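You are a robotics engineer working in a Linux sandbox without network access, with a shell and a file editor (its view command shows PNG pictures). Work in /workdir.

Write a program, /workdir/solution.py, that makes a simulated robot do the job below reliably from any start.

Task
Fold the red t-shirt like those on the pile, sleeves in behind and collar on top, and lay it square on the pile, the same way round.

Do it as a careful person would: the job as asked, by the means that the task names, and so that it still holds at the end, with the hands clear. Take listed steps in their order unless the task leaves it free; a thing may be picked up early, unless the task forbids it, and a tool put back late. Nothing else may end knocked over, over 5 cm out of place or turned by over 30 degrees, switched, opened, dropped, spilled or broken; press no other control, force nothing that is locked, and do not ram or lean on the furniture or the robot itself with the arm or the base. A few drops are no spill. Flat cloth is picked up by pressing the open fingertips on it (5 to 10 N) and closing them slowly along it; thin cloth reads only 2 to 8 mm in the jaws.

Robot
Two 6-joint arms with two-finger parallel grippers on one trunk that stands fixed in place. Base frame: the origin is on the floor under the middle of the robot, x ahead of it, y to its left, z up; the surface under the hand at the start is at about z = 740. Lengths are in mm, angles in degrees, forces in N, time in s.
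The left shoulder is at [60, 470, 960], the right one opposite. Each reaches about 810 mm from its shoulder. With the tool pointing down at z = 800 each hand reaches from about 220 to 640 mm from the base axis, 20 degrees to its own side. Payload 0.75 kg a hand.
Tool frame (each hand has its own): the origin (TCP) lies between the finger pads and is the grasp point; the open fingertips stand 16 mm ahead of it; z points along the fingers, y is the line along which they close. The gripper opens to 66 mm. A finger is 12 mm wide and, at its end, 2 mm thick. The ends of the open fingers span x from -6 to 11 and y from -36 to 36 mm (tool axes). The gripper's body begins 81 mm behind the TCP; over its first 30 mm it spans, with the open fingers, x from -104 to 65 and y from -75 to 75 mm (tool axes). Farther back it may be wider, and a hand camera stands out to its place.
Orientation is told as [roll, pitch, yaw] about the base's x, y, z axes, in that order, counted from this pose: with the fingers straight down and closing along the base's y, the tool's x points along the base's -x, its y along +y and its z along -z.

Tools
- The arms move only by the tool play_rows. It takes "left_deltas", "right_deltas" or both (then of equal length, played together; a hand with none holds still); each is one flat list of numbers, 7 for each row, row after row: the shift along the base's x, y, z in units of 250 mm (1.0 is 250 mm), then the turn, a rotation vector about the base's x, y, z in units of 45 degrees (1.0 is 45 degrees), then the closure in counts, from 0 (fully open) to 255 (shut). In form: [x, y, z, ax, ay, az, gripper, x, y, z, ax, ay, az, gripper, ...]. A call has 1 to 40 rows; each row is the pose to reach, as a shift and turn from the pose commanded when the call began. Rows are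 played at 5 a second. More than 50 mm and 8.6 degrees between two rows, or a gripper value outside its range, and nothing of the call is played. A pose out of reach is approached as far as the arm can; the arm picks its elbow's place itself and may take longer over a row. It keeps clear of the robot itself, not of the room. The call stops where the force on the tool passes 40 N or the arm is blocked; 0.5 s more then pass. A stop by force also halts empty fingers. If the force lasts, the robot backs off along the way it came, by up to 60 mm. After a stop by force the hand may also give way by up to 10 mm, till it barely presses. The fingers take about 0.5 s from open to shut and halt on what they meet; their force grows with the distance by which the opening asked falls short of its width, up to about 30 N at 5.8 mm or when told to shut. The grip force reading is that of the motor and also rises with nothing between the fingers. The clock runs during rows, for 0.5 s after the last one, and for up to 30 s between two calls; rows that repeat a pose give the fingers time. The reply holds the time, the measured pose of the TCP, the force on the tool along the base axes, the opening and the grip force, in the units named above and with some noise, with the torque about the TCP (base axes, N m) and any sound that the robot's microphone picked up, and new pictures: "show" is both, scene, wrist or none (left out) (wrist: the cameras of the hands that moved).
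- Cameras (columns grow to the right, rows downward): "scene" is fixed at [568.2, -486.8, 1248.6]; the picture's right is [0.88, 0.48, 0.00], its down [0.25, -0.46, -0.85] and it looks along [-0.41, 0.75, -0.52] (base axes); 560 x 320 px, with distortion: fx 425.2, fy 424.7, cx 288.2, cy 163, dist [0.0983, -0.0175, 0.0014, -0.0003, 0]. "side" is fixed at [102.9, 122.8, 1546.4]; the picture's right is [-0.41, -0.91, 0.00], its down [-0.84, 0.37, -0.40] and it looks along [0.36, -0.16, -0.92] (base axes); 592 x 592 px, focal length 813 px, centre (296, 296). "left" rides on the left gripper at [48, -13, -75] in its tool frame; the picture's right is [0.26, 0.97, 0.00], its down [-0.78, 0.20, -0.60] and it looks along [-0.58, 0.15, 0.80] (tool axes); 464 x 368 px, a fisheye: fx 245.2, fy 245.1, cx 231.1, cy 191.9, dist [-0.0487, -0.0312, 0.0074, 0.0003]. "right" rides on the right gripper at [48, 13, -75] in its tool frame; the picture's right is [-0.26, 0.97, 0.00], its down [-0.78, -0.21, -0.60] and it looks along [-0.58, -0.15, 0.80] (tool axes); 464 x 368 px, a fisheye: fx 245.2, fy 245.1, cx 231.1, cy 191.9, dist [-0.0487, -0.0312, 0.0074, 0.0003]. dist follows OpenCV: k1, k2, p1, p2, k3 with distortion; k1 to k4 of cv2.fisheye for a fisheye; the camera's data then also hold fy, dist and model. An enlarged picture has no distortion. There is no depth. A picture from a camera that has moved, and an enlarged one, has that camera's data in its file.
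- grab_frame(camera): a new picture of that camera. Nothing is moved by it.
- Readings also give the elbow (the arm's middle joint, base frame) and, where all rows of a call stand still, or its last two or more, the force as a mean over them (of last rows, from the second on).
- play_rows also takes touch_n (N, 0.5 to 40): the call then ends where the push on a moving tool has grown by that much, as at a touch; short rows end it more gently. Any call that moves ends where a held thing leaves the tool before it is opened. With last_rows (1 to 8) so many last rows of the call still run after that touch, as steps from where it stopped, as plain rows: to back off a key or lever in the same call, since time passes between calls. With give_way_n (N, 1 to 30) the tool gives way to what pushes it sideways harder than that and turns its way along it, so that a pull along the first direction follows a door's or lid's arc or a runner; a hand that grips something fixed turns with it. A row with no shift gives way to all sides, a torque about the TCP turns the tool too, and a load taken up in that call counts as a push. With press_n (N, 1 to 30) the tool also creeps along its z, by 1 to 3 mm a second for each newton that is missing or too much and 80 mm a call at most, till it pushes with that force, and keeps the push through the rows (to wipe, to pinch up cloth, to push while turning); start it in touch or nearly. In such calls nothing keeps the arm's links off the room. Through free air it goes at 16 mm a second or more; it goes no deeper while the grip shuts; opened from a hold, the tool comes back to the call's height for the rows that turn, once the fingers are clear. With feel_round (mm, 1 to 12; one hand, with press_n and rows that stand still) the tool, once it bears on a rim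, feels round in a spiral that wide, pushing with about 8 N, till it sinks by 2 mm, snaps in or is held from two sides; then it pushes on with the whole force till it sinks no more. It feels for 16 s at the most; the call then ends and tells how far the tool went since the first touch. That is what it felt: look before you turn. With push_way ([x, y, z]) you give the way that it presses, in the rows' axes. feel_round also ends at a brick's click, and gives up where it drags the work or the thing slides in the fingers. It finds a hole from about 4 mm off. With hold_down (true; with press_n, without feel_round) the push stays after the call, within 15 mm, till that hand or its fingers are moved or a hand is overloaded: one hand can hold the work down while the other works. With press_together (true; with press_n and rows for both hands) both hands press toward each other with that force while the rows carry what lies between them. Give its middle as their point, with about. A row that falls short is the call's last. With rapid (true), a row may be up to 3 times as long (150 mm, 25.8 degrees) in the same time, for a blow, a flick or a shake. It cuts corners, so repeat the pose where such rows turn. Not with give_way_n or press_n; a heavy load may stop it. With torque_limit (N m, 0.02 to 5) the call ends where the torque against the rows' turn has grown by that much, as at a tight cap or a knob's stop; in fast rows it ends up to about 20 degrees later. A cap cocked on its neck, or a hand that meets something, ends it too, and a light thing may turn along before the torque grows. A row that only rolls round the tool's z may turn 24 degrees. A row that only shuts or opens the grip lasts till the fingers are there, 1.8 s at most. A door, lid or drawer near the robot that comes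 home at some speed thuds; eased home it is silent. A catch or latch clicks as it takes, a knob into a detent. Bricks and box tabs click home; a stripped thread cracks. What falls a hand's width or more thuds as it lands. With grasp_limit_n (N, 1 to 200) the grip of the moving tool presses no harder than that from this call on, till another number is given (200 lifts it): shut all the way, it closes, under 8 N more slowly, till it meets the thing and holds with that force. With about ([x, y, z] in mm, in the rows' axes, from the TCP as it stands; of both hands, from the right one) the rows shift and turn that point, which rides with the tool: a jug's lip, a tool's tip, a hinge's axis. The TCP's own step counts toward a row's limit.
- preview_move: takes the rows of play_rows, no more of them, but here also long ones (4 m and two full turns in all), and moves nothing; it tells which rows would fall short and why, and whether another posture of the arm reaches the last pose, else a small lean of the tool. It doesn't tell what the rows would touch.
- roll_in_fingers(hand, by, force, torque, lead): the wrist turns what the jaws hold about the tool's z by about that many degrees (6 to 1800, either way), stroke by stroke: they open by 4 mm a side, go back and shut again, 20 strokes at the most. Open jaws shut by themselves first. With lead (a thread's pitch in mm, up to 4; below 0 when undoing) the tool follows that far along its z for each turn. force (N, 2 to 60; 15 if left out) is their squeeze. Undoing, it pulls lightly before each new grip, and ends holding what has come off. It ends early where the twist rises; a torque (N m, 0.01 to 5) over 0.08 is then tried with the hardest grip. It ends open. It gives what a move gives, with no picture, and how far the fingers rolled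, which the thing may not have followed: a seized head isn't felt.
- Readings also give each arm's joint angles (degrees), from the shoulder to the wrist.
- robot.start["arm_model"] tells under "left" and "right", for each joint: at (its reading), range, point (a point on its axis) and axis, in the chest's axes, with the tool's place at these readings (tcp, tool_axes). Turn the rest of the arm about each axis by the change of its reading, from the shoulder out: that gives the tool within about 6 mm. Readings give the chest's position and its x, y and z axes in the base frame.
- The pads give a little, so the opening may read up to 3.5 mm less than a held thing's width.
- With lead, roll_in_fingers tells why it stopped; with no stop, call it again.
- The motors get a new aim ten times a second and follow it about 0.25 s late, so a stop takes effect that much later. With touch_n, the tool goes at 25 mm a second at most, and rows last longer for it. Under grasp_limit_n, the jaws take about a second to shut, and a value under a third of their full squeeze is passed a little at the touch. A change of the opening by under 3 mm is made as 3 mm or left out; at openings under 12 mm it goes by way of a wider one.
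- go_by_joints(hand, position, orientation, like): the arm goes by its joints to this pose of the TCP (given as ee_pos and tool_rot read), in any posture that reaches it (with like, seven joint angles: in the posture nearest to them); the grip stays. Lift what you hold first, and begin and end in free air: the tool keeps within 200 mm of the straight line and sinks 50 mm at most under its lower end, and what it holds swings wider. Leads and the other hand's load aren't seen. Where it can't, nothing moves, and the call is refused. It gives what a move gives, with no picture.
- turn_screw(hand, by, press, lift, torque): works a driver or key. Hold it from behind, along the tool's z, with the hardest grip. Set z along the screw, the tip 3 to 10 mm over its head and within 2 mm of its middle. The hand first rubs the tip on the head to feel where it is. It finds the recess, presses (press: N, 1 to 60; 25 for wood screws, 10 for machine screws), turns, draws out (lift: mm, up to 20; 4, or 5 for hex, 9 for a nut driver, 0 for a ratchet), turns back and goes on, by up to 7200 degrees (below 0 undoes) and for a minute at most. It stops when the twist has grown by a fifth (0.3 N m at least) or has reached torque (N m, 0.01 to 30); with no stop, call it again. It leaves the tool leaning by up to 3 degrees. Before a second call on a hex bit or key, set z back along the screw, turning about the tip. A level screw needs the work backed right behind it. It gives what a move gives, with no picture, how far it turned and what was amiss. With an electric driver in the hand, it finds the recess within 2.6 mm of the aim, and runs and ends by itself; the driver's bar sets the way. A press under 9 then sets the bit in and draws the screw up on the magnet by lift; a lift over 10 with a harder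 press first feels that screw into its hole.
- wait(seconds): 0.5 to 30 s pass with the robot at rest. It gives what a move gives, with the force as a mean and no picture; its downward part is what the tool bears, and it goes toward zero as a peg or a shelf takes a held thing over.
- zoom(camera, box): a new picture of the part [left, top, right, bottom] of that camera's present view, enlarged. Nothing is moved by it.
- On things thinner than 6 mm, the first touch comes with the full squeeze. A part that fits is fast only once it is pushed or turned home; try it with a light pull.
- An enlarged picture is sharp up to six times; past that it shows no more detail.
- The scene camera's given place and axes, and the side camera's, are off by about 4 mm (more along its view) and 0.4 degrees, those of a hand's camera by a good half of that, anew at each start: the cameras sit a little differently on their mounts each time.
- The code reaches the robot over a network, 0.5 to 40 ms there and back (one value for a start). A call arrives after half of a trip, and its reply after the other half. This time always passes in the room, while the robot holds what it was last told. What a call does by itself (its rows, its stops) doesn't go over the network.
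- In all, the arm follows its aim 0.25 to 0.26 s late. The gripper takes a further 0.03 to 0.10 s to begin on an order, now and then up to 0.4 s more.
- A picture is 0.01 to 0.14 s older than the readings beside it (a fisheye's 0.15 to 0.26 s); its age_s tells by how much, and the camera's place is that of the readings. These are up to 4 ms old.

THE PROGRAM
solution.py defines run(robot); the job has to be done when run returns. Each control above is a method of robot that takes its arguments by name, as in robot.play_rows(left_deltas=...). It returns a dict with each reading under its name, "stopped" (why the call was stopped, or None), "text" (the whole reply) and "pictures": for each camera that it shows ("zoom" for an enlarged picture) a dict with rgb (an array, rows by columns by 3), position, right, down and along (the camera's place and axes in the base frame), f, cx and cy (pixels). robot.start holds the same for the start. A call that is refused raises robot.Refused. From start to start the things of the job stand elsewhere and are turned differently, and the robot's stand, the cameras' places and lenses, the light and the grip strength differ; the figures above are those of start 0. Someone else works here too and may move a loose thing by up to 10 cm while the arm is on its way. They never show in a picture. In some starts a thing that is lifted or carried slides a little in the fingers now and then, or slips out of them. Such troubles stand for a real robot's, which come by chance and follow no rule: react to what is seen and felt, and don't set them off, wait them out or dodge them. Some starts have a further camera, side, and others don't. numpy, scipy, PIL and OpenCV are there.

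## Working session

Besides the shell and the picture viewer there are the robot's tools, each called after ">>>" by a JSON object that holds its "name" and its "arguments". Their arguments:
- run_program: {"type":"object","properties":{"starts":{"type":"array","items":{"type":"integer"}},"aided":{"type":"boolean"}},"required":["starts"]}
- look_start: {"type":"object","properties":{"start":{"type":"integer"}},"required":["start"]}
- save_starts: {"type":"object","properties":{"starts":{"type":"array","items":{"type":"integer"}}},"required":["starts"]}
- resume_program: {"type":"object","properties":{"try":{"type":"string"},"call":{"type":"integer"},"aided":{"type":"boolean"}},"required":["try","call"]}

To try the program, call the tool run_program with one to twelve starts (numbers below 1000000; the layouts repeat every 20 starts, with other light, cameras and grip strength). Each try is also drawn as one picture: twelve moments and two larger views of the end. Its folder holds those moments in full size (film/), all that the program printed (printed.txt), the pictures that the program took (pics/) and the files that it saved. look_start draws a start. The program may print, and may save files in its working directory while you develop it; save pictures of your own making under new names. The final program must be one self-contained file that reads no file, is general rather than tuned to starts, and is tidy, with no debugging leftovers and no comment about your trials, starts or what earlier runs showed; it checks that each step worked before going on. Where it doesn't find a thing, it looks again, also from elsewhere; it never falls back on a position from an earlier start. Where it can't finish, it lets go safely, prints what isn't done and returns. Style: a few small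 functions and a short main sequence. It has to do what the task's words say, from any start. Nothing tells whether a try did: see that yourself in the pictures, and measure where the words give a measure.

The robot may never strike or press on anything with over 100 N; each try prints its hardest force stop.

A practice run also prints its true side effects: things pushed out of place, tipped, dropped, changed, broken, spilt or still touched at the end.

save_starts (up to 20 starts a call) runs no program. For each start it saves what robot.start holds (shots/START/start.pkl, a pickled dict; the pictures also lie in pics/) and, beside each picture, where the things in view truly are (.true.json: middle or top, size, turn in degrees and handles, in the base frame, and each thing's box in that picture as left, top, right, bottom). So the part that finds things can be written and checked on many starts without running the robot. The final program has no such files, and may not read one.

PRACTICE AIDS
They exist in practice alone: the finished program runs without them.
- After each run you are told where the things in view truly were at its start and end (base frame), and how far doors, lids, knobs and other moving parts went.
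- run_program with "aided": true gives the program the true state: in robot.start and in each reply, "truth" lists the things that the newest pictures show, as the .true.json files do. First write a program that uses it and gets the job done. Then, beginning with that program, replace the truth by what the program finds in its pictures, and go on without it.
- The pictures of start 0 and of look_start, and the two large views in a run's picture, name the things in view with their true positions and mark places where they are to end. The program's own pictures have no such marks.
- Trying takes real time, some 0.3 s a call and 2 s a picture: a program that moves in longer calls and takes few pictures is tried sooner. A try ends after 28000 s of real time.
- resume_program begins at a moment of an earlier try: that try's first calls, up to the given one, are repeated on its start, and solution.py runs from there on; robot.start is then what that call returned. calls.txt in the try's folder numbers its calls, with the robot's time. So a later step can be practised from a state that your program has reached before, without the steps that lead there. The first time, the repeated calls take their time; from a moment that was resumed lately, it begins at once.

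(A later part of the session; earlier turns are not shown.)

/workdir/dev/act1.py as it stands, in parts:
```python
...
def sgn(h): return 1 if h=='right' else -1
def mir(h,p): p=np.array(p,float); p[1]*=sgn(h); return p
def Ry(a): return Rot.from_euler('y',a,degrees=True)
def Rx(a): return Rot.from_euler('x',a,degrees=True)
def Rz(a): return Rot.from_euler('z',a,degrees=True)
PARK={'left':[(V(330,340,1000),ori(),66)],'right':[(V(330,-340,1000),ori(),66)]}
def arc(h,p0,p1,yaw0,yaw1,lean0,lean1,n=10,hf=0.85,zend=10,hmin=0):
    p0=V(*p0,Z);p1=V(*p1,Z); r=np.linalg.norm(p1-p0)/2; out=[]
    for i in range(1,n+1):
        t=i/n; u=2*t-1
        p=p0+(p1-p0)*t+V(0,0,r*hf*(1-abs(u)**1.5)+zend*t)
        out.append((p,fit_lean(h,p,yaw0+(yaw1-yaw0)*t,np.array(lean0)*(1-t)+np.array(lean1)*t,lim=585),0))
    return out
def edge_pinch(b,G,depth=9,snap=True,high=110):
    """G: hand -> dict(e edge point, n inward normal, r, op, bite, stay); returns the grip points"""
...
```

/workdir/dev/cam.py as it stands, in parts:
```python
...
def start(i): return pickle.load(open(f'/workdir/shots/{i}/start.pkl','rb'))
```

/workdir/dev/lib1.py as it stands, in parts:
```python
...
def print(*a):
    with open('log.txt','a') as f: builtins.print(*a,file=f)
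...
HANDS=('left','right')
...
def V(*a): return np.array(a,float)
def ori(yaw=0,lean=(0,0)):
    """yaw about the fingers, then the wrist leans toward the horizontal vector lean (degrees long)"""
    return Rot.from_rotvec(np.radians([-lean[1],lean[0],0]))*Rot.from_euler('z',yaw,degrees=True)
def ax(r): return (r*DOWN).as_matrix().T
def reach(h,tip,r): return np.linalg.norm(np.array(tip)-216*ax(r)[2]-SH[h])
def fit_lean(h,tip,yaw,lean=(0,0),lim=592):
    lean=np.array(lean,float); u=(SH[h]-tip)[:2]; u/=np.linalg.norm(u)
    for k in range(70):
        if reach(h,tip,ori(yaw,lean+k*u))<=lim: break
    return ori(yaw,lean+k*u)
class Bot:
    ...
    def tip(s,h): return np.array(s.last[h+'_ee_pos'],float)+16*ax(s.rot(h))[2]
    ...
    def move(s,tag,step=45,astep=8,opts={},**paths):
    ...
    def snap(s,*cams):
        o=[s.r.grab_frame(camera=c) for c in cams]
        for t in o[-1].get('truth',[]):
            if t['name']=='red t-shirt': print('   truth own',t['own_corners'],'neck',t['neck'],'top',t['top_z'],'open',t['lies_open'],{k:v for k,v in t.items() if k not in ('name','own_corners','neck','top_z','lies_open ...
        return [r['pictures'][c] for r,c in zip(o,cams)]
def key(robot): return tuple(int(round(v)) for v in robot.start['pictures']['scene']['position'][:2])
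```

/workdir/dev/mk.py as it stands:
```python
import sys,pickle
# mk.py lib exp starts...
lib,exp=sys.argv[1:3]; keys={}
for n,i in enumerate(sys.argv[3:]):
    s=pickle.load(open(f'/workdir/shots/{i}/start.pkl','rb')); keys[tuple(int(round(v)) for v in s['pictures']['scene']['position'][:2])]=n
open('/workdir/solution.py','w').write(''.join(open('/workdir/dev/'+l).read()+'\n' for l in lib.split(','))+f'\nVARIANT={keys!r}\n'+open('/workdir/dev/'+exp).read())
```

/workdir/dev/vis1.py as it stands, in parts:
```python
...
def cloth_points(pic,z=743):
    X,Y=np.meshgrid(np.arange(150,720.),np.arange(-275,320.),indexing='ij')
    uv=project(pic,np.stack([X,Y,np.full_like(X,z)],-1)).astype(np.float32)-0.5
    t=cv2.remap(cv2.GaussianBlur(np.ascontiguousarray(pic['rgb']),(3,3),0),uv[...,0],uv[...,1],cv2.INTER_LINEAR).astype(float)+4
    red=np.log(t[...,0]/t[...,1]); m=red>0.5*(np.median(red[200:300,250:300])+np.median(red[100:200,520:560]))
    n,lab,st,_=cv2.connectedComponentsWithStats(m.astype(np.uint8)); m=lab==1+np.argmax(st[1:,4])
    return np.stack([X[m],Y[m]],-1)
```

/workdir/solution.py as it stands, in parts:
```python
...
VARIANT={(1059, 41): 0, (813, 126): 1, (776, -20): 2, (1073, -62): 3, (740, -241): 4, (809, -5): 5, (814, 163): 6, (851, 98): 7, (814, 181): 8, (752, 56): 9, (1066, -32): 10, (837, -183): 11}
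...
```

View /workdir/dev/m2.png

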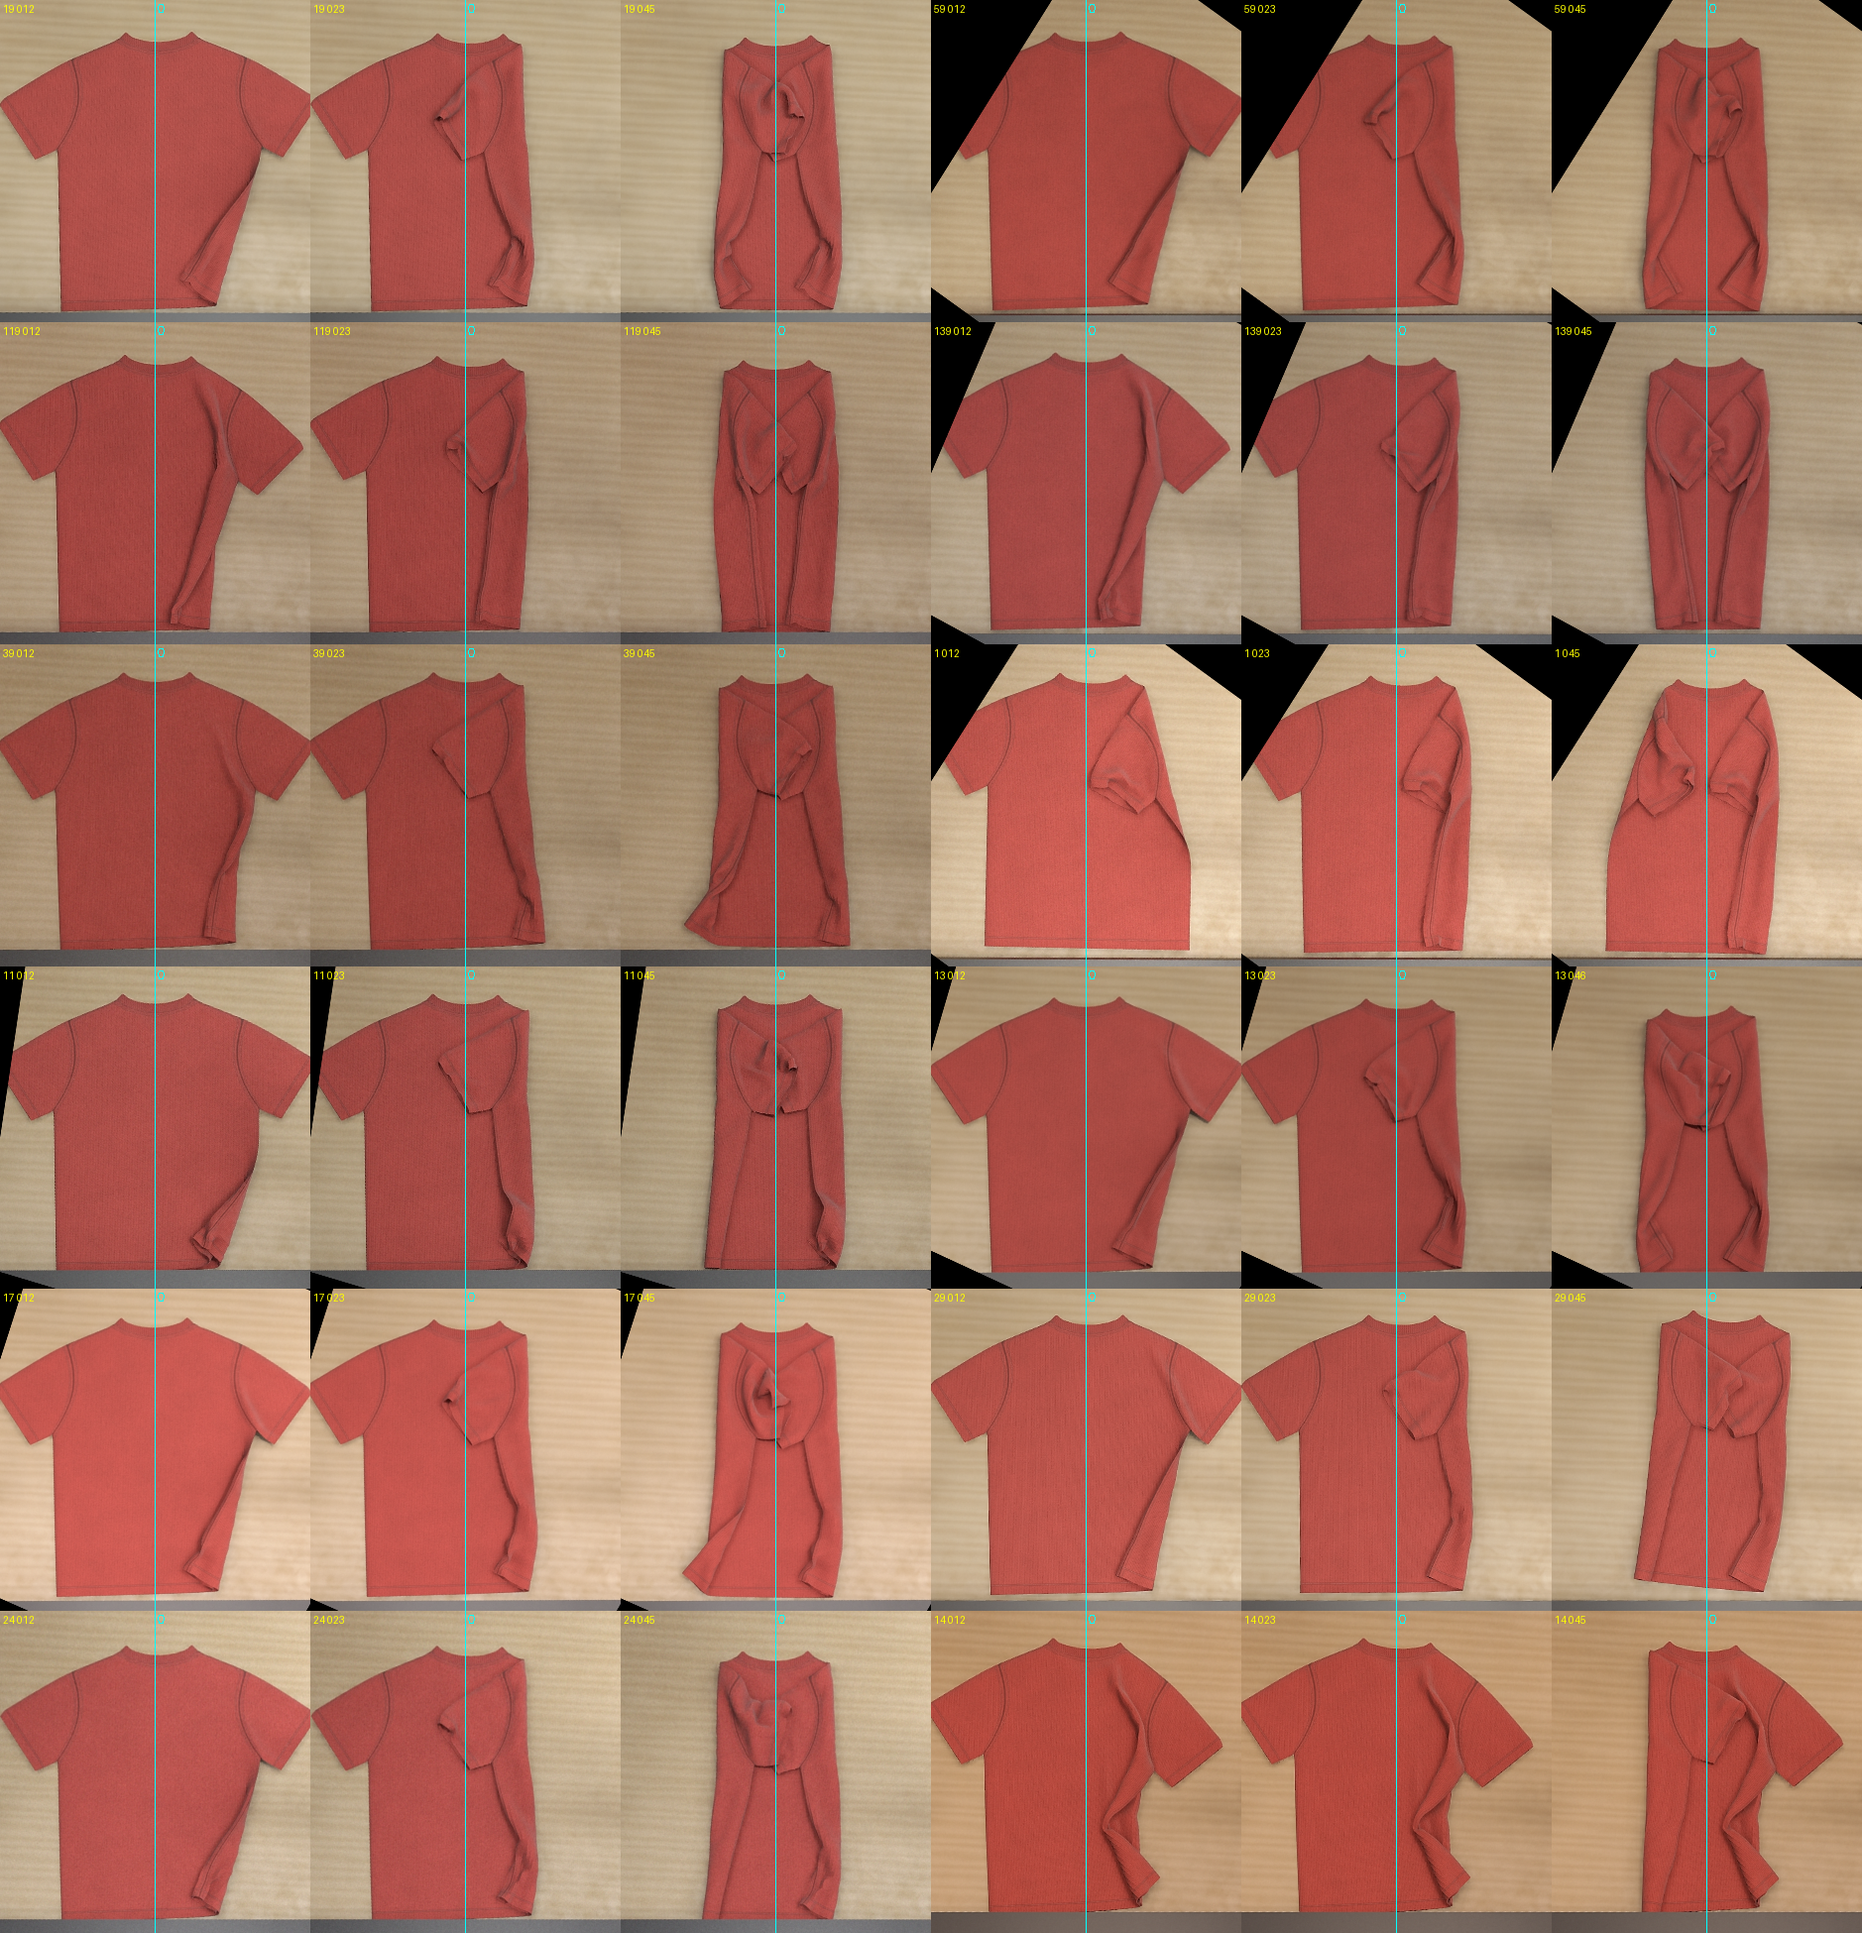

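View /workdir/dev/m1.png

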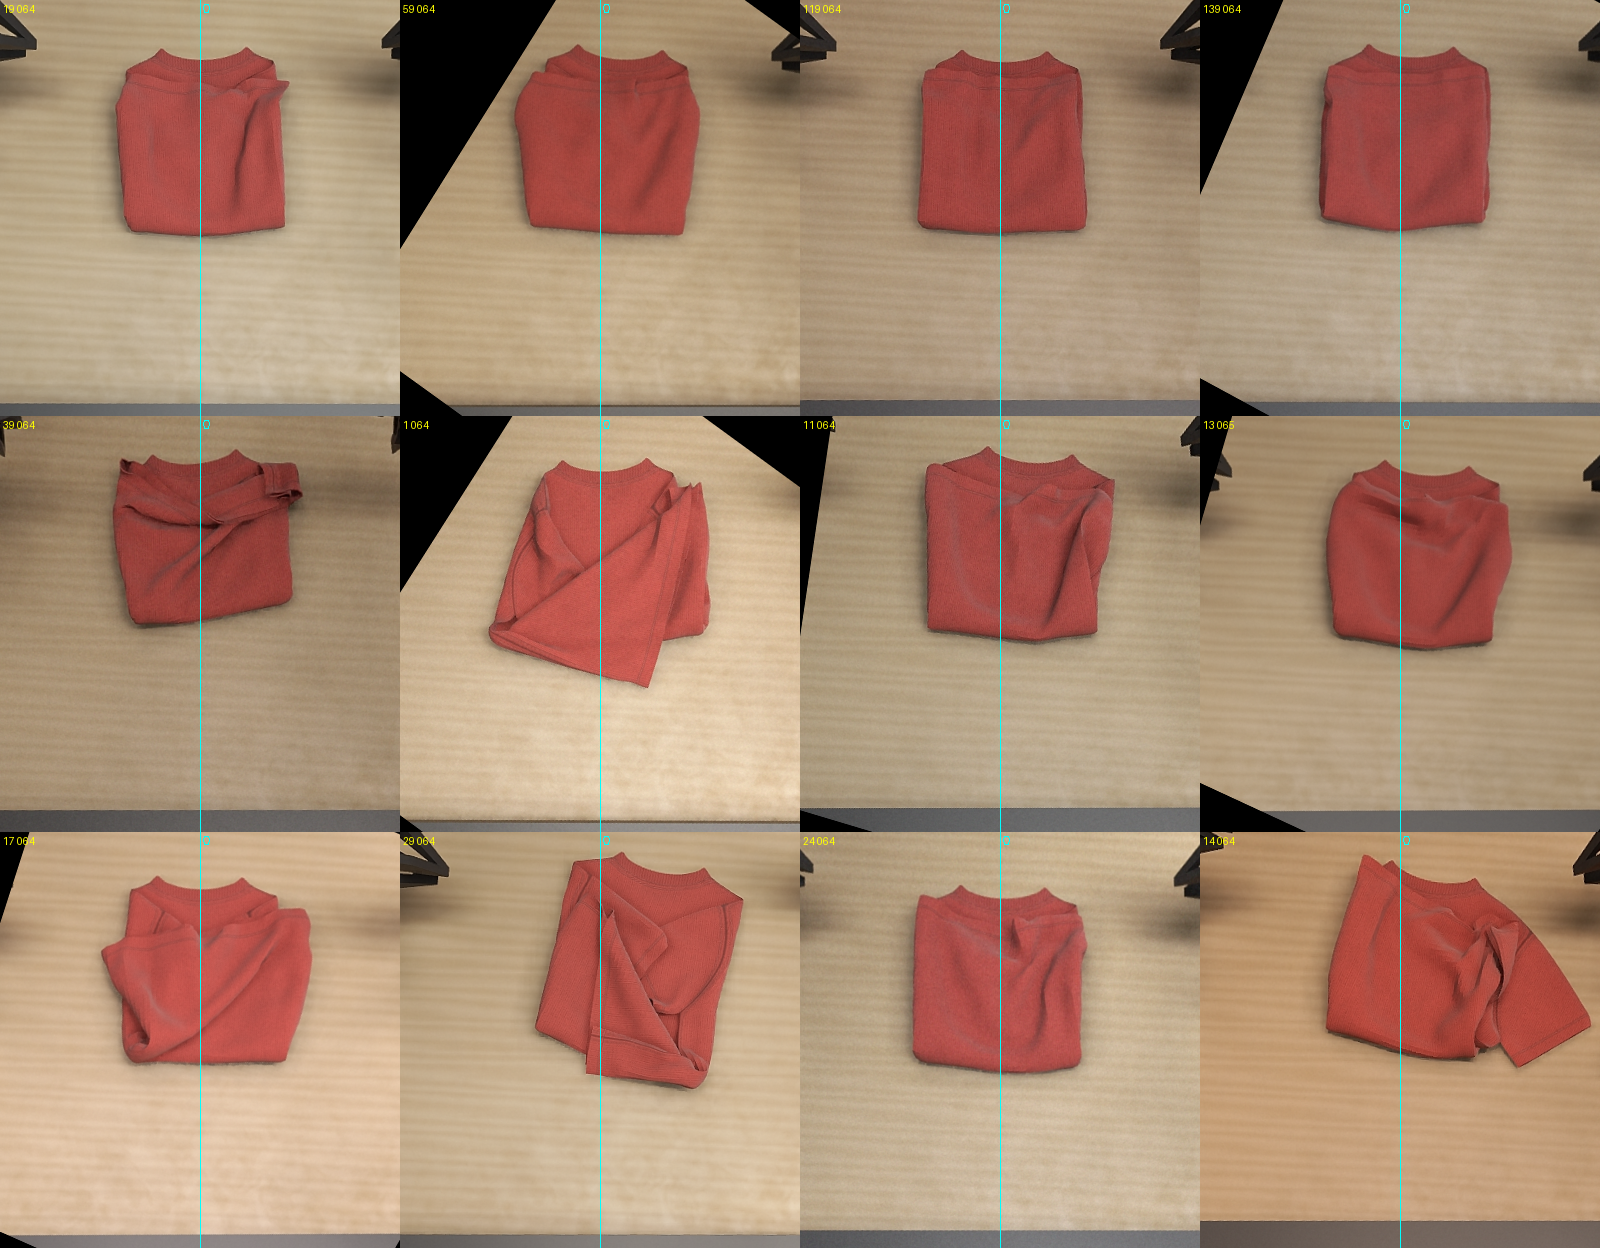

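```bash
cd /workdir; cat > dev/act2.py <<'E'
def unit(v): return v/np.linalg.norm(v)
def other(h): return 'left' if h=='right' else 'right'
def drag(b,h,p,d,depth=5,op=30):
    r=ori(90*-sgn(h),unit(d)*10); p=V(*p,0); d=V(*d,0)
    b.move('above',**{h:[(p+V(0,0,Z+110),r,op),(p+V(0,0,Z+16),None,None,3)]})
    b.move('drag',**{h:[(p+V(0,0,Z-depth),None,None,2),(None,None,None,1),(p+d+V(0,0,Z-depth),None,None,int(np.linalg.norm(d)/14))]})
    b.move('up',**{h:[(p+d+V(0,0,Z+120),None,None)]})
def side_frame(b,h):
    """shirt coordinates -> base, from the hem corner and sleeve tip of side h"""
    oc=np.array(b.truth['own_corners'])[:,:2]; H,S=(oc[0],oc[3]) if h=='right' else (oc[1],oc[2])
    H0,S0=mir(h,(190,-166.5)),mir(h,(536,-252.5)); a=np.arctan2(*(S-H)[::-1])-np.arctan2(*(S0-H0)[::-1]); c,s=np.cos(a),np.sin(a)
    R=np.array([[c,-s],[s,c]]); return (lambda p: H+R@(np.array(p)-H0)),np.degrees(a)
def side2(b,h,s=0.7,hf=0.65,hf2=0.8,F=92,x=218,lean=18,t1=35,pull=90,op=34,bite=22,tilt=3,short=8,dist=25,stay=0.5,slack=0):
    o=other(h); sg=sgn(h); T,a=side_frame(b,h); print('frame',a)
    es=mir(h,V(436,-205)+V(94,-52)*s); ns=mir(h,(0.484,0.875)); eh=mir(h,(x,-166)); nh=V(0,sg)
    G={h:dict(e=T(es),n=T(es+ns)-T(es),r=ori(-29*sg+a,-ns*3),op=28,bite=21,stay=stay),
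       o:dict(e=T(eh),n=T(eh+nh)-T(eh),r=ori(a,(lean,-sg*tilt)),op=op,bite=bite,stay=stay)}
    print('reach',reach(o,V(*(T(eh)+nh*12),Z),G[o]['r']))
    p=edge_pinch(b,G)
    loc={h:es+ns*(21-14+14*stay),o:eh+nh*(bite-op/2+op/2*stay)}
    dy=T(mir(h,(400,0)))[1]-sg*pull; dy=dy if sg*dy>0 else 0; off=V(2,dy)
    q={k:loc[k]+off for k in loc}; q[o]=q[o]+V(slack,0)
    b.move('pull',step=20,**{h:[(V(*p[h],Z+6),None,0),(V(*q[h],Z+10),ori(-29*sg),0)],o:[(V(*p[o],Z+6),None,0),(V(*q[o],Z+10),fit_lean(o,V(*q[o],Z+10),0,(lean,0),588),0)]})
    Fy=-sg*F+dy; land=lambda k,sh: V(q[k][0],2*Fy-q[k][1]-sg*sh)
    A=arc(h,q[h],land(h,short+6),-29*sg,29*sg,(0,0),(0,0),hf=hf,n=14,zend=14)
    B=arc(o,q[o],land(o,short+4),0,0,(lean,sg*18),(lean+t1*0.3,sg*t1),hf=hf2,n=14,zend=8)
    B=[(pp+V(0,0,8*(1-i/13)),r,g) for i,(pp,r,g) in enumerate(B)]
    b.move('fold1',**{h:A[:7],o:B[:7]}); b.snap('scene')
    b.move('fold2',**{h:A[7:],o:B[7:]}); b.snap(h,o)
    w=V(0,sg,0); P={k:b.cmd[k][0] for k in G}
    b.move('open',**{h:[(None,None,24),(P[h]+w*dist+V(0,0,8),fit_lean(h,P[h]+w*dist,29*sg,lim=585),24,3),(P[h]+V(0,0,100),None,24,2)]+PARK[h],
                     o:[(P[o]+V(0,0,4),None,20),(P[o]+w*dist+V(0,0,14),None,20,3),(P[o]+w*dist*2+V(20,0,110),None,20,2)]+PARK[o]})
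    b.snap('side')
def half2(b,op=40,bite=28,stay=1.0,tilt=12,x=24,th1=130,hf=0.75,lean=18,zend=22,squeeze=0,step=24,snap=False,short=27):
    P=cloth_points(b.snap('side')[0]); x0=np.percentile(P[:,0],0.3); x1=P[:,0].max(); G={}; E={}
    for h in HANDS:
        sg=sgn(h); edge=lambda xx: sg*np.percentile(sg*P[abs(P[:,0]-xx)<12,1],0.5)
        G[h]=dict(e=V(x0+x,edge(x0+x)),n=V(0,sg),r=Ry(lean)*Rx(sg*tilt),op=op,bite=bite,stay=stay); E[h]=edge(x1-27-x)
    print('strip',x0,x1,[G[h]['e'] for h in HANDS],E)
    p=edge_pinch(b,G,snap=False); dy=(E['left']+E['right']-G['left']['e'][1]-G['right']['e'][1])/2
    paths={}
    for h in HANDS:
        sg=sgn(h); p0=V(*p[h],Z); p1=V(x1-short-x,p[h][1]+dy+sg*1,Z); r=(p1-p0)[0]/2; out=[]
        for t in np.linspace(0,1,step+1)[1:]:
            q=p0+(p1-p0)*t+V(0,sg*squeeze*np.interp(t,[0.5,0.7,0.85,1],[0,1,1,0]),r*hf*(1-abs(2*t-1)**2)+zend*t)
            o=Ry(np.interp(t,[0,.15,.85,1],[lean,30,165,180]))*Rx(sg*np.interp(t,[0,.08,.4,.6,1],[tilt,tilt+5,80,90,th1]))
            out.append((q,o,0))
        paths[h]=out
    k=int(step*.75)
    b.move('half1',**{h:paths[h][:k] for h in HANDS}); b.snap('scene','right')
    b.move('half2',**{h:paths[h][k:] for h in HANDS})
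    b.move('open',**{h:[(None,None,22),(b.cmd[h][0]+V(0,-sgn(h)*45,12),None,22,4),(b.cmd[h][0]+V(-30,-sgn(h)*120,130),None,22)] for h in HANDS})
    b.move('park',step=45,astep=8,**{h:[(V(380,-sgn(h)*300,1000),Ry(90)*Rx(sgn(h)*70),66)]+PARK[h] for h in HANDS})
def carry(b,edge='side',op=60,bite=45,tilt=20,stay=-1,t1=45,depth=8,grip=20,over=25):
    h='right'; P=cloth_points(b.snap('side')[0],748); piles=[t for t in b.r.start['truth'] if t['name'].startswith('folded')]
    pile=max(piles,key=lambda t:t['centre'][2]); c=V(*pile['centre'][:2],0); a=pile['yaw']+90; top=802
    x0,x1=np.percentile(P[:,0],0.3),P[:,0].max(); y0,y1=np.percentile(P[:,1],[1,99]); print('bundle',x0,x1,y0,y1,'pile',c,a)
    if edge=='side':
        xm=(x0+x1)/2; e=V(xm,np.percentile(P[abs(P[:,0]-xm)<15,1],0.5)); n=V(0,1); yaw0=0; yaw1=a; L=y1-y0; w=Rz(a).apply(V(0,1,0))
    else:
        ym=(y0+y1)/2; e=V(np.percentile(P[abs(P[:,1]-ym)<15,0],0.5),ym); n=V(1,0); yaw0=-90; yaw1=90+a; L=x1-x0; w=Rz(a).apply(V(-1,0,0))
    g=dict(e=e,n=n,r=ori(yaw0,-n*tilt),op=op*1.0,bite=bite,stay=stay); k=np.cos(np.radians(tilt))
    outer=V(*(e-n*(op-bite)*k),Z); up=ax(g['r'])[1]; up=up*np.sign(up[:2]@n)
    b.move('above',**{h:[(outer+up*op/2+V(0,0,110),g['r'],op),(outer+up*op/2+V(0,0,18),None,None,3)]})
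    C=outer-(b.tip(h)-b.cmd[h][0])*V(1,1,0)-V(0,0,depth)
    b.move('press',**{h:[(C+up*op/2,None,None,3)]}); b.snap(h)
    C2=C+V(*n,0)*op/2*k*(1+stay)
    b.move('close',**{h:[(C2,None,0,6),(None,None,0)]}); b.snap(h)
    p=b.cmd[h][0]; H=L-grip
    p1=V(p[0]-30,p[1]-30,Z+H*.6); p2=V(min(p[0]-30,430),p[1]-100,top+H+25)
    b.move('lift',step=25,**{h:[(p+V(0,0,35),None,0),(p1,fit_lean(h,p1,yaw0,-n*10),0),(p2,fit_lean(h,p2,yaw0),0)]}); b.snap('scene','side')
    s0=c-w*(L/2+20)+V(0,0,top+H+25)
    mid=(p2+s0)/2
    b.move('carry',step=30,**{h:[(mid,fit_lean(h,mid,(yaw0+yaw1)/2),0),(s0,fit_lean(h,s0,yaw1),0)]}); b.snap('scene',h)
    s1=c-w*(L/2+20)+V(0,0,top+H-over); s2=c+w*(L/2-grip)+V(0,0,top+10)
    path=[(s1,fit_lean(h,s1,yaw1),0,3)]+[(s1+(s2-s1)*t,ori(yaw1,w[:2]*t1*min(1,t*1.3)),0) for t in np.linspace(0,1,13)[1:]]
    b.move('lay1',**{h:path[:8]}); b.snap('scene')
    b.move('lay2',**{h:path[8:]}); b.snap('scene',h)
    o=V(0,0,1); far=45 if edge=='side' else 15
    b.move('open',**{h:[(s2+o*6,None,36),(s2+w*far+o*14,None,36,4),(s2+w*far*1.5+o*130,None,36)]})
    look=c+Rz(a).apply(V(-10,0,0))+V(0,0,1010)
    b.move('look',**{h:[(look+w*60+V(30,0,0),ori((yaw1+a)/2),66),(look+V(60,0,0),ori(a,(20,0)),66)]}); b.snap(h,'scene')
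E
cat > dev/e5.py <<'E'
VAR=[({},{},{}),
 (dict(hf=0.8,hf2=1.0),dict(squeeze=25),dict(tilt=40,op=66,bite=60)),
 (dict(s=0.55),dict(squeeze=40),dict(tilt=10,op=50,bite=36,stay=1)),
 (dict(s=0.85),dict(op=56,bite=44,tilt=10),dict(edge='fold',t1=15)),
 (dict(t1=10),dict(op=56,bite=44,squeeze=25),dict(edge='fold',tilt=10,op=50,bite=36,stay=1,t1=15)),
 (dict(hf=0.5,hf2=0.7),dict(th1=115,zend=45),dict(tilt=15,op=66,bite=52,stay=0)),
 (dict(t1=50,x=230),dict(hf=0.5),dict(edge='fold',tilt=40,op=66,bite=60,t1=15)),
 (dict(stay=1),dict(hf=0.5,squeeze=25),dict(tilt=25,op=60,bite=48,stay=0.3)),
 (dict(slack=4),dict(step=12,squeeze=25),dict(tilt=55,op=66,bite=62)),
 (dict(op=28,bite=18),dict(x=16,squeeze=25),dict(tilt=20,op=44,bite=32,stay=0)),
 (dict(dist=10),dict(th1=150,squeeze=25),dict(edge='fold',tilt=20,op=50,bite=38,stay=0,t1=15)),
 (dict(s=0.7,hf=0.9,hf2=1.0),dict(op=66,bite=56,tilt=8),dict(tilt=30,op=66,bite=54,stay=-0.3))]
def run(robot):
    b=Bot(robot); sv,fv,cv=VAR[VARIANT[key(robot)]]; print(sv,fv,cv)
    b.move('park',right=PARK['right'])
    drag(b,'left',(455,195),(0,105)); b.snap('side')
    side2(b,'right',**sv)
    P=cloth_points(b.snap('side')[0]); ye=P[abs(P[:,0]-430)<20,1].min()
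    oc=np.array(b.truth['own_corners'])
    drag(b,'right',(430,ye+18),(0,66-oc[1][1]),depth=2); b.snap('side')
    side2(b,'left',**sv)
    half2(b,**fv)
    carry(b,**cv)
E
python3 dev/mk.py lib1.py,vis1.py,act1.py,act2.py e5.py 19 59 119 139 39 1 11 13 17 29 24 14; cat runs/006_start119/log.txt | grep -v truth | cut -c1-170 | tail -22
```

```text
fold     t=33.8/272 l cmd=[204.   34.6 751. ] err=[-0.7  7.3  3.2] rerr=[ 0.  -0.2  0.3] F=[-2.1, 5.0, 1.8] gap=2.1
open     t=35.9/302 l cmd=[204.   22.6 851. ] err=[ -4.1   5.9 -10. ] rerr=[ 1.2  0.4 -0.1] F=[0.3, -0.2, -2.2] gap=24.1
park     t=38.2/305 l cmd=[ 330.  340. 1000.] err=[-2.4 -1.2  0.7] rerr=[-0.4  0.8  0.5] F=[1.1, 0.6, -1.0] gap=65.5
above    t=40.5/310 l cmd=[471.9 222.8 757. ] err=[-0.4  3.5  6.6] rerr=[-0.3 -0.5 -0.1] F=[0.6, 0.0, 0.7] gap=28.3
press    t=41.6/322 l cmd=[472.3 219.3 732. ] err=[-1.2  4.2  9.3] rerr=[-0.4 -0.7 -0. ] F=[-2.3, 2.1, 6.8] gap=28.3
close    t=43.3/360 l cmd=[475.7 213.2 732. ] err=[-0.5  4.7  9.6] rerr=[-0.2 -0.8  0.2] F=[-4.4, 3.0, 10.0] gap=2.4
fold     t=46.2/418 l cmd=[476.7 -22.  755. ] err=[-3.3  5.5 -0.8] rerr=[-0.1  0.9  0.5] F=[-2.6, 2.6, 1.0] gap=2.4
open     t=48.3/447 l cmd=[476.8 -40.  855. ] err=[ -7.2   4.4 -23.6] rerr=[ 1.3  1.9 -0.3] F=[0.1, -0.3, -2.3] gap=24.5
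park     t=50.8/451 l cmd=[ 330.  340. 1000.] err=[ 2.  -3.1  3.8] rerr=[-0.8  0.1  0.2] F=[3.0, -0.3, 0.7] gap=65.5
strip 183.0 620.0 [array([207.,  87.]), array([207., -88.])] {'left': np.float64(86.0), 'right': np.float64(-91.0)}
above    t=53.6/457 l cmd=[207.   81.  763.5] err=[0.9 2.9 7.8] rerr=[-0.4 -0.8  0.7] F=[0.2, -0.1, 1.8] gap=39.9
above    t=53.6/457 r cmd=[207.  -82.  763.5] err=[ 1.1 -0.6  7.3] rerr=[ 0.3 -0.7 -0.6] F=[1.4, 0.5, 1.7] gap=39.9
press    t=54.7/465 l cmd=[206.1  78.1 738.5] err=[-0.4  6.4  9.4] rerr=[-0.1 -0.5  0.8] F=[-1.8, 8.9, 13.0] gap=40.2
press    t=54.7/465 r cmd=[205.9 -81.4 738.5] err=[ 2.3 -1.7  6.9] rerr=[ 0.3 -0.6 -0.8] F=[-0.1, 1.0, 1.9] gap=39.9
close    t=56.4/503 l cmd=[206.1  58.1 735. ] err=[1.3 4.5 8.7] rerr=[-0.9 -0.5  0.6] F=[-1.4, 4.8, 8.3] gap=3.5
close    t=56.4/503 r cmd=[205.9 -61.4 735. ] err=[ 2.  -4.4  6.4] rerr=[ 0.1 -0.6 -0.6] F=[-2.4, -4.5, 5.4] gap=3.1
half1    t=61.4/620 l cmd=[388.   59.  896.8] err=[-6.4  0.2  0.9] rerr=[1.9 0.2 0.3] F=[-2.5, 1.3, 0.8] gap=3.1
half1    t=61.4/620 r cmd=[388.  -62.  896.8] err=[-5.5  0.3 -1.7] rerr=[-2.3  0.7 -0.1] F=[-1.6, -1.1, 0.8] gap=3.1
half2    t=65.9/736 l cmd=[569.  57. 763.] err=[-8.7  2.6 -3.1] rerr=[ 1.4  1.1 -1. ] F=[-6.1, 2.7, 0.8] gap=3.1
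half2    t=65.9/736 r cmd=[569. -62. 763.] err=[-8.  -0.4 -4.3] rerr=[-1.4  1.6  0.9] F=[-6.2, -3.0, 1.8] gap=3.1
open     t=73.3/854 l cmd=[549. 177. 873.] err=[ -3.    0.6 -11.2] rerr=[ 1.7  2.1 -0.4] F=[4.1, -0.9, -0.5] gap=22.0
open     t=73.3/854 r cmd=[ 549. -182.  873.] err=[ -1.    1.1 -10.6] rerr=[-1.6  2.3  0.6] F=[5.0, 2.0, -1.6] gap=22.0
```

>>> {"name": "run_program", "arguments": {"starts": [19,59,119,139,39,1,11,13,17,29,24,14], "aided": true}}

```text
start 19: the program ran to its end; ended at 94 s after 71 calls; force stops 0; side effects: none; picture: runs/007_start19/film.png
truly, at the start (base frame, mm): red t-shirt middle [421.0, 0.0, 742.0], its own corners (two of the hem, then the upper outer ends) [[189.0, -167.0, 742.0], [190.0, 166.0, 742.0], [536.0, 252.0, 743.0], [536.0, -253.0, 743.0]], the middle of its top edge [624.0, 0.0, 742.0], 100% lying open; folded red t-shirt middle [374.0, -435.0, 792.0], turned -108.0 degrees; folded red t-shirt middle [379.0, -434.0, 771.0], turned -107.0 degrees; folded red t-shirt middle [372.0, -437.0, 750.0], turned -110.0 degrees
truly, at the end (base frame, mm): red t-shirt middle [435.0, 92.0, 742.0], its own corners (two of the hem, then the upper outer ends) [[225.0, -97.0, 742.0], [189.0, 234.0, 742.0], [528.0, 354.0, 742.0], [568.0, -149.0, 742.0]], the middle of its top edge [634.0, 110.0, 742.0], 100% lying open; folded red t-shirt middle [374.0, -435.0, 792.0], turned -108.0 degrees

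start 59: the program ran to its end; ended at 91 s after 71 calls; force stops 0; side effects: none; picture: runs/007_start59/film.png
truly, at the start (base frame, mm): red t-shirt middle [421.0, 0.0, 742.0], its own corners (two of the hem, then the upper outer ends) [[189.0, -167.0, 742.0], [190.0, 166.0, 742.0], [536.0, 252.0, 743.0], [536.0, -253.0, 743.0]], the middle of its top edge [624.0, 0.0, 742.0], 100% lying open; folded red t-shirt middle [374.0, -435.0, 792.0], turned -108.0 degrees; folded red t-shirt middle [379.0, -434.0, 771.0], turned -107.0 degrees; folded red t-shirt middle [372.0, -437.0, 750.0], turned -110.0 degrees
truly, at the end (base frame, mm): red t-shirt middle [435.0, 91.0, 742.0], its own corners (two of the hem, then the upper outer ends) [[223.0, -96.0, 742.0], [191.0, 235.0, 742.0], [530.0, 352.0, 742.0], [566.0, -151.0, 742.0]], the middle of its top edge [635.0, 107.0, 742.0], 100% lying open

start 119: the program ran to its end; ended at 91 s after 71 calls; force stops 0; side effects: none; picture: runs/007_start119/film.png
truly, at the start (base frame, mm): red t-shirt middle [421.0, 0.0, 742.0], its own corners (two of the hem, then the upper outer ends) [[189.0, -167.0, 742.0], [190.0, 166.0, 742.0], [536.0, 252.0, 743.0], [536.0, -253.0, 743.0]], the middle of its top edge [624.0, 0.0, 742.0], 100% lying open; folded red t-shirt middle [374.0, -435.0, 792.0], turned -108.0 degrees; folded red t-shirt middle [379.0, -434.0, 771.0], turned -107.0 degrees; folded red t-shirt middle [372.0, -437.0, 750.0], turned -110.0 degrees
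truly, at the end (base frame, mm): red t-shirt middle [428.0, 90.0, 742.0], its own corners (two of the hem, then the upper outer ends) [[215.0, -94.0, 742.0], [185.0, 237.0, 742.0], [527.0, 349.0, 742.0], [554.0, -153.0, 742.0]], the middle of its top edge [627.0, 104.0, 742.0], 100% lying open; folded red t-shirt middle [374.0, -435.0, 792.0], turned -108.0 degrees

start 139: the program ran to its end; ended at 83 s after 71 calls; force stops 1, the hardest at 50 N; side effects: give pile is still touched; picture: runs/007_start139/film.png
truly, at the start (base frame, mm): red t-shirt middle [421.0, 0.0, 742.0], its own corners (two of the hem, then the upper outer ends) [[189.0, -167.0, 742.0], [190.0, 166.0, 742.0], [536.0, 252.0, 743.0], [536.0, -253.0, 743.0]], the middle of its top edge [624.0, 0.0, 742.0], 100% lying open; folded red t-shirt middle [374.0, -435.0, 792.0], turned -108.0 degrees; folded red t-shirt middle [379.0, -434.0, 771.0], turned -107.0 degrees; folded red t-shirt middle [372.0, -437.0, 750.0], turned -110.0 degrees
truly, at the end (base frame, mm): red t-shirt middle [433.0, 88.0, 742.0], its own corners (two of the hem, then the upper outer ends) [[222.0, -100.0, 742.0], [188.0, 231.0, 742.0], [527.0, 349.0, 742.0], [565.0, -153.0, 742.0]], the middle of its top edge [632.0, 105.0, 742.0], 100% lying open; folded red t-shirt middle [373.0, -435.0, 777.0], turned -108.0 degrees; folded red t-shirt middle [379.0, -434.0, 771.0], turned -107.0 degrees; folded red t-shirt middle [372.0, -437.0, 750.0], turned -110.0 degrees

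start 39: the program ran to its end; ended at 90 s after 71 calls; force stops 1, the hardest at 46 N; side effects: none; picture: runs/007_start39/film.png
truly, at the start (base frame, mm): red t-shirt middle [421.0, 0.0, 742.0], its own corners (two of the hem, then the upper outer ends) [[189.0, -167.0, 742.0], [190.0, 166.0, 742.0], [536.0, 252.0, 743.0], [536.0, -253.0, 743.0]], the middle of its top edge [624.0, 0.0, 742.0], 100% lying open; folded red t-shirt middle [374.0, -435.0, 792.0], turned -108.0 degrees; folded red t-shirt middle [379.0, -434.0, 771.0], turned -107.0 degrees; folded red t-shirt middle [372.0, -437.0, 750.0], turned -110.0 degrees
truly, at the end (base frame, mm): red t-shirt middle [428.0, 90.0, 742.0], its own corners (two of the hem, then the upper outer ends) [[215.0, -95.0, 742.0], [185.0, 236.0, 742.0], [526.0, 349.0, 742.0], [555.0, -153.0, 742.0]], the middle of its top edge [627.0, 104.0, 742.0], 100% lying open; folded red t-shirt middle [334.0, -432.0, 792.0], turned -95.0 degrees; folded red t-shirt middle [357.0, -436.0, 771.0], turned -97.0 degrees; folded red t-shirt middle [354.0, -444.0, 750.0], turned -100.0 degrees

start 1: the program ran to its end; ended at 92 s after 71 calls; force stops 0; side effects: none; picture: runs/007_start1/film.png
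truly, at the start (base frame, mm): red t-shirt middle [421.0, 0.0, 742.0], its own corners (two of the hem, then the upper outer ends) [[189.0, -167.0, 742.0], [190.0, 166.0, 742.0], [536.0, 252.0, 743.0], [536.0, -253.0, 743.0]], the middle of its top edge [624.0, 0.0, 742.0], 100% lying open; folded red t-shirt middle [376.0, -444.0, 792.0], turned -85.0 degrees; folded red t-shirt middle [383.0, -434.0, 771.0], turned -84.0 degrees; folded red t-shirt middle [378.0, -443.0, 750.0], turned -86.0 degrees
truly, at the end (base frame, mm): red t-shirt middle [435.0, 91.0, 742.0], its own corners (two of the hem, then the upper outer ends) [[221.0, -94.0, 742.0], [192.0, 237.0, 742.0], [532.0, 351.0, 742.0], [562.0, -152.0, 742.0]], the middle of its top edge [634.0, 105.0, 742.0], 100% lying open; folded red t-shirt middle [376.0, -444.0, 792.0], turned -85.0 degrees

start 11: the program ran to its end; ended at 88 s after 71 calls; force stops 0; side effects: none; picture: runs/007_start11/film.png
truly, at the start (base frame, mm): red t-shirt middle [421.0, 0.0, 742.0], its own corners (two of the hem, then the upper outer ends) [[190.0, -167.0, 742.0], [190.0, 166.0, 742.0], [536.0, 252.0, 743.0], [536.0, -252.0, 743.0]], the middle of its top edge [624.0, 0.0, 742.0], 100% lying open; folded red t-shirt middle [404.0, -440.0, 792.0], turned -63.0 degrees; folded red t-shirt middle [406.0, -437.0, 771.0], turned -62.0 degrees; folded red t-shirt middle [405.0, -446.0, 750.0], turned -64.0 degrees
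truly, at the end (base frame, mm): red t-shirt middle [433.0, 90.0, 742.0], its own corners (two of the hem, then the upper outer ends) [[220.0, -96.0, 742.0], [189.0, 235.0, 742.0], [529.0, 351.0, 742.0], [561.0, -153.0, 742.0]], the middle of its top edge [632.0, 105.0, 742.0], 100% lying open

start 13: the program ran to its end; ended at 90 s after 71 calls; force stops 0; side effects: none; picture: runs/007_start13/film.png
truly, at the start (base frame, mm): red t-shirt middle [421.0, 0.0, 742.0], its own corners (two of the hem, then the upper outer ends) [[189.0, -167.0, 742.0], [190.0, 166.0, 742.0], [536.0, 252.0, 743.0], [536.0, -253.0, 743.0]], the middle of its top edge [624.0, 0.0, 742.0], 100% lying open; folded red t-shirt middle [386.0, -448.0, 792.0], turned -65.0 degrees; folded red t-shirt middle [389.0, -445.0, 771.0], turned -64.0 degrees; folded red t-shirt middle [387.0, -453.0, 750.0], turned -66.0 degrees
truly, at the end (base frame, mm): red t-shirt middle [437.0, 93.0, 742.0], its own corners (two of the hem, then the upper outer ends) [[225.0, -94.0, 742.0], [191.0, 237.0, 742.0], [530.0, 355.0, 742.0], [568.0, -148.0, 742.0]], the middle of its top edge [636.0, 110.0, 742.0], 100% lying open

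start 17: the program ran to its end; ended at 85 s after 71 calls; force stops 0; side effects: none; picture: runs/007_start17/film.png
truly, at the start (base frame, mm): red t-shirt middle [421.0, 0.0, 742.0], its own corners (two of the hem, then the upper outer ends) [[189.0, -167.0, 742.0], [190.0, 166.0, 742.0], [536.0, 252.0, 743.0], [536.0, -253.0, 743.0]], the middle of its top edge [624.0, 0.0, 742.0], 100% lying open; folded red t-shirt middle [462.0, -462.0, 792.0], turned -107.0 degrees; folded red t-shirt middle [467.0, -461.0, 771.0], turned -106.0 degrees; folded red t-shirt middle [460.0, -464.0, 750.0], turned -109.0 degrees
truly, at the end (base frame, mm): red t-shirt middle [436.0, 92.0, 742.0], its own corners (two of the hem, then the upper outer ends) [[224.0, -96.0, 742.0], [191.0, 235.0, 742.0], [529.0, 353.0, 742.0], [568.0, -149.0, 742.0]], the middle of its top edge [635.0, 109.0, 742.0], 100% lying open

start 29: the program ran to its end; ended at 94 s after 71 calls; force stops 0; side effects: none; picture: runs/007_start29/film.png
truly, at the start (base frame, mm): red t-shirt middle [421.0, 0.0, 742.0], its own corners (two of the hem, then the upper outer ends) [[189.0, -167.0, 742.0], [190.0, 166.0, 742.0], [536.0, 252.0, 743.0], [536.0, -253.0, 743.0]], the middle of its top edge [624.0, 0.0, 742.0], 100% lying open; folded red t-shirt middle [342.0, -442.0, 792.0], turned -74.0 degrees; folded red t-shirt middle [347.0, -434.0, 771.0], turned -73.0 degrees; folded red t-shirt middle [344.0, -439.0, 750.0], turned -76.0 degrees
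truly, at the end (base frame, mm): red t-shirt middle [436.0, 88.0, 742.0], its own corners (two of the hem, then the upper outer ends) [[223.0, -99.0, 742.0], [191.0, 232.0, 742.0], [530.0, 349.0, 742.0], [566.0, -154.0, 742.0]], the middle of its top edge [635.0, 104.0, 742.0], 100% lying open

start 24: the program ran to its end; ended at 88 s after 71 calls; force stops 0; side effects: give pile was pushed out of place; picture: runs/007_start24/film.png
truly, at the start (base frame, mm): red t-shirt middle [421.0, 0.0, 742.0], its own corners (two of the hem, then the upper outer ends) [[189.0, -167.0, 742.0], [190.0, 166.0, 742.0], [536.0, 252.0, 743.0], [536.0, -253.0, 743.0]], the middle of its top edge [624.0, 0.0, 742.0], 100% lying open; folded red t-shirt middle [390.0, -422.0, 792.0], turned -117.0 degrees; folded red t-shirt middle [395.0, -416.0, 771.0], turned -116.0 degrees; folded red t-shirt middle [387.0, -419.0, 750.0], turned -119.0 degrees
truly, at the end (base frame, mm): red t-shirt middle [435.0, 90.0, 742.0], its own corners (two of the hem, then the upper outer ends) [[223.0, -97.0, 742.0], [190.0, 234.0, 742.0], [528.0, 352.0, 742.0], [567.0, -151.0, 742.0]], the middle of its top edge [635.0, 107.0, 742.0], 100% lying open; folded red t-shirt middle [399.0, -461.0, 771.0], turned -133.0 degrees; folded red t-shirt middle [341.0, -458.0, 792.0], turned -114.0 degrees; folded red t-shirt middle [393.0, -462.0, 750.0], turned -134.0 degrees

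start 14: the program ran to its end; ended at 93 s after 71 calls; force stops 0; side effects: none; picture: runs/007_start14/film.png
truly, at the start (base frame, mm): red t-shirt middle [421.0, 0.0, 742.0], its own corners (two of the hem, then the upper outer ends) [[189.0, -167.0, 742.0], [190.0, 166.0, 742.0], [536.0, 252.0, 743.0], [536.0, -253.0, 743.0]], the middle of its top edge [624.0, 0.0, 742.0], 100% lying open; folded red t-shirt middle [442.0, -400.0, 792.0], turned -114.0 degrees; folded red t-shirt middle [447.0, -396.0, 771.0], turned -113.0 degrees; folded red t-shirt middle [439.0, -397.0, 750.0], turned -115.0 degrees
truly, at the end (base frame, mm): red t-shirt middle [436.0, 92.0, 742.0], its own corners (two of the hem, then the upper outer ends) [[223.0, -94.0, 742.0], [192.0, 237.0, 742.0], [532.0, 353.0, 742.0], [566.0, -150.0, 742.0]], the middle of its top edge [636.0, 108.0, 742.0], 100% lying open; folded red t-shirt middle [442.0, -400.0, 792.0], turned -114.0 degrees; folded red t-shirt middle [447.0, -396.0, 771.0], turned -113.0 degrees
```

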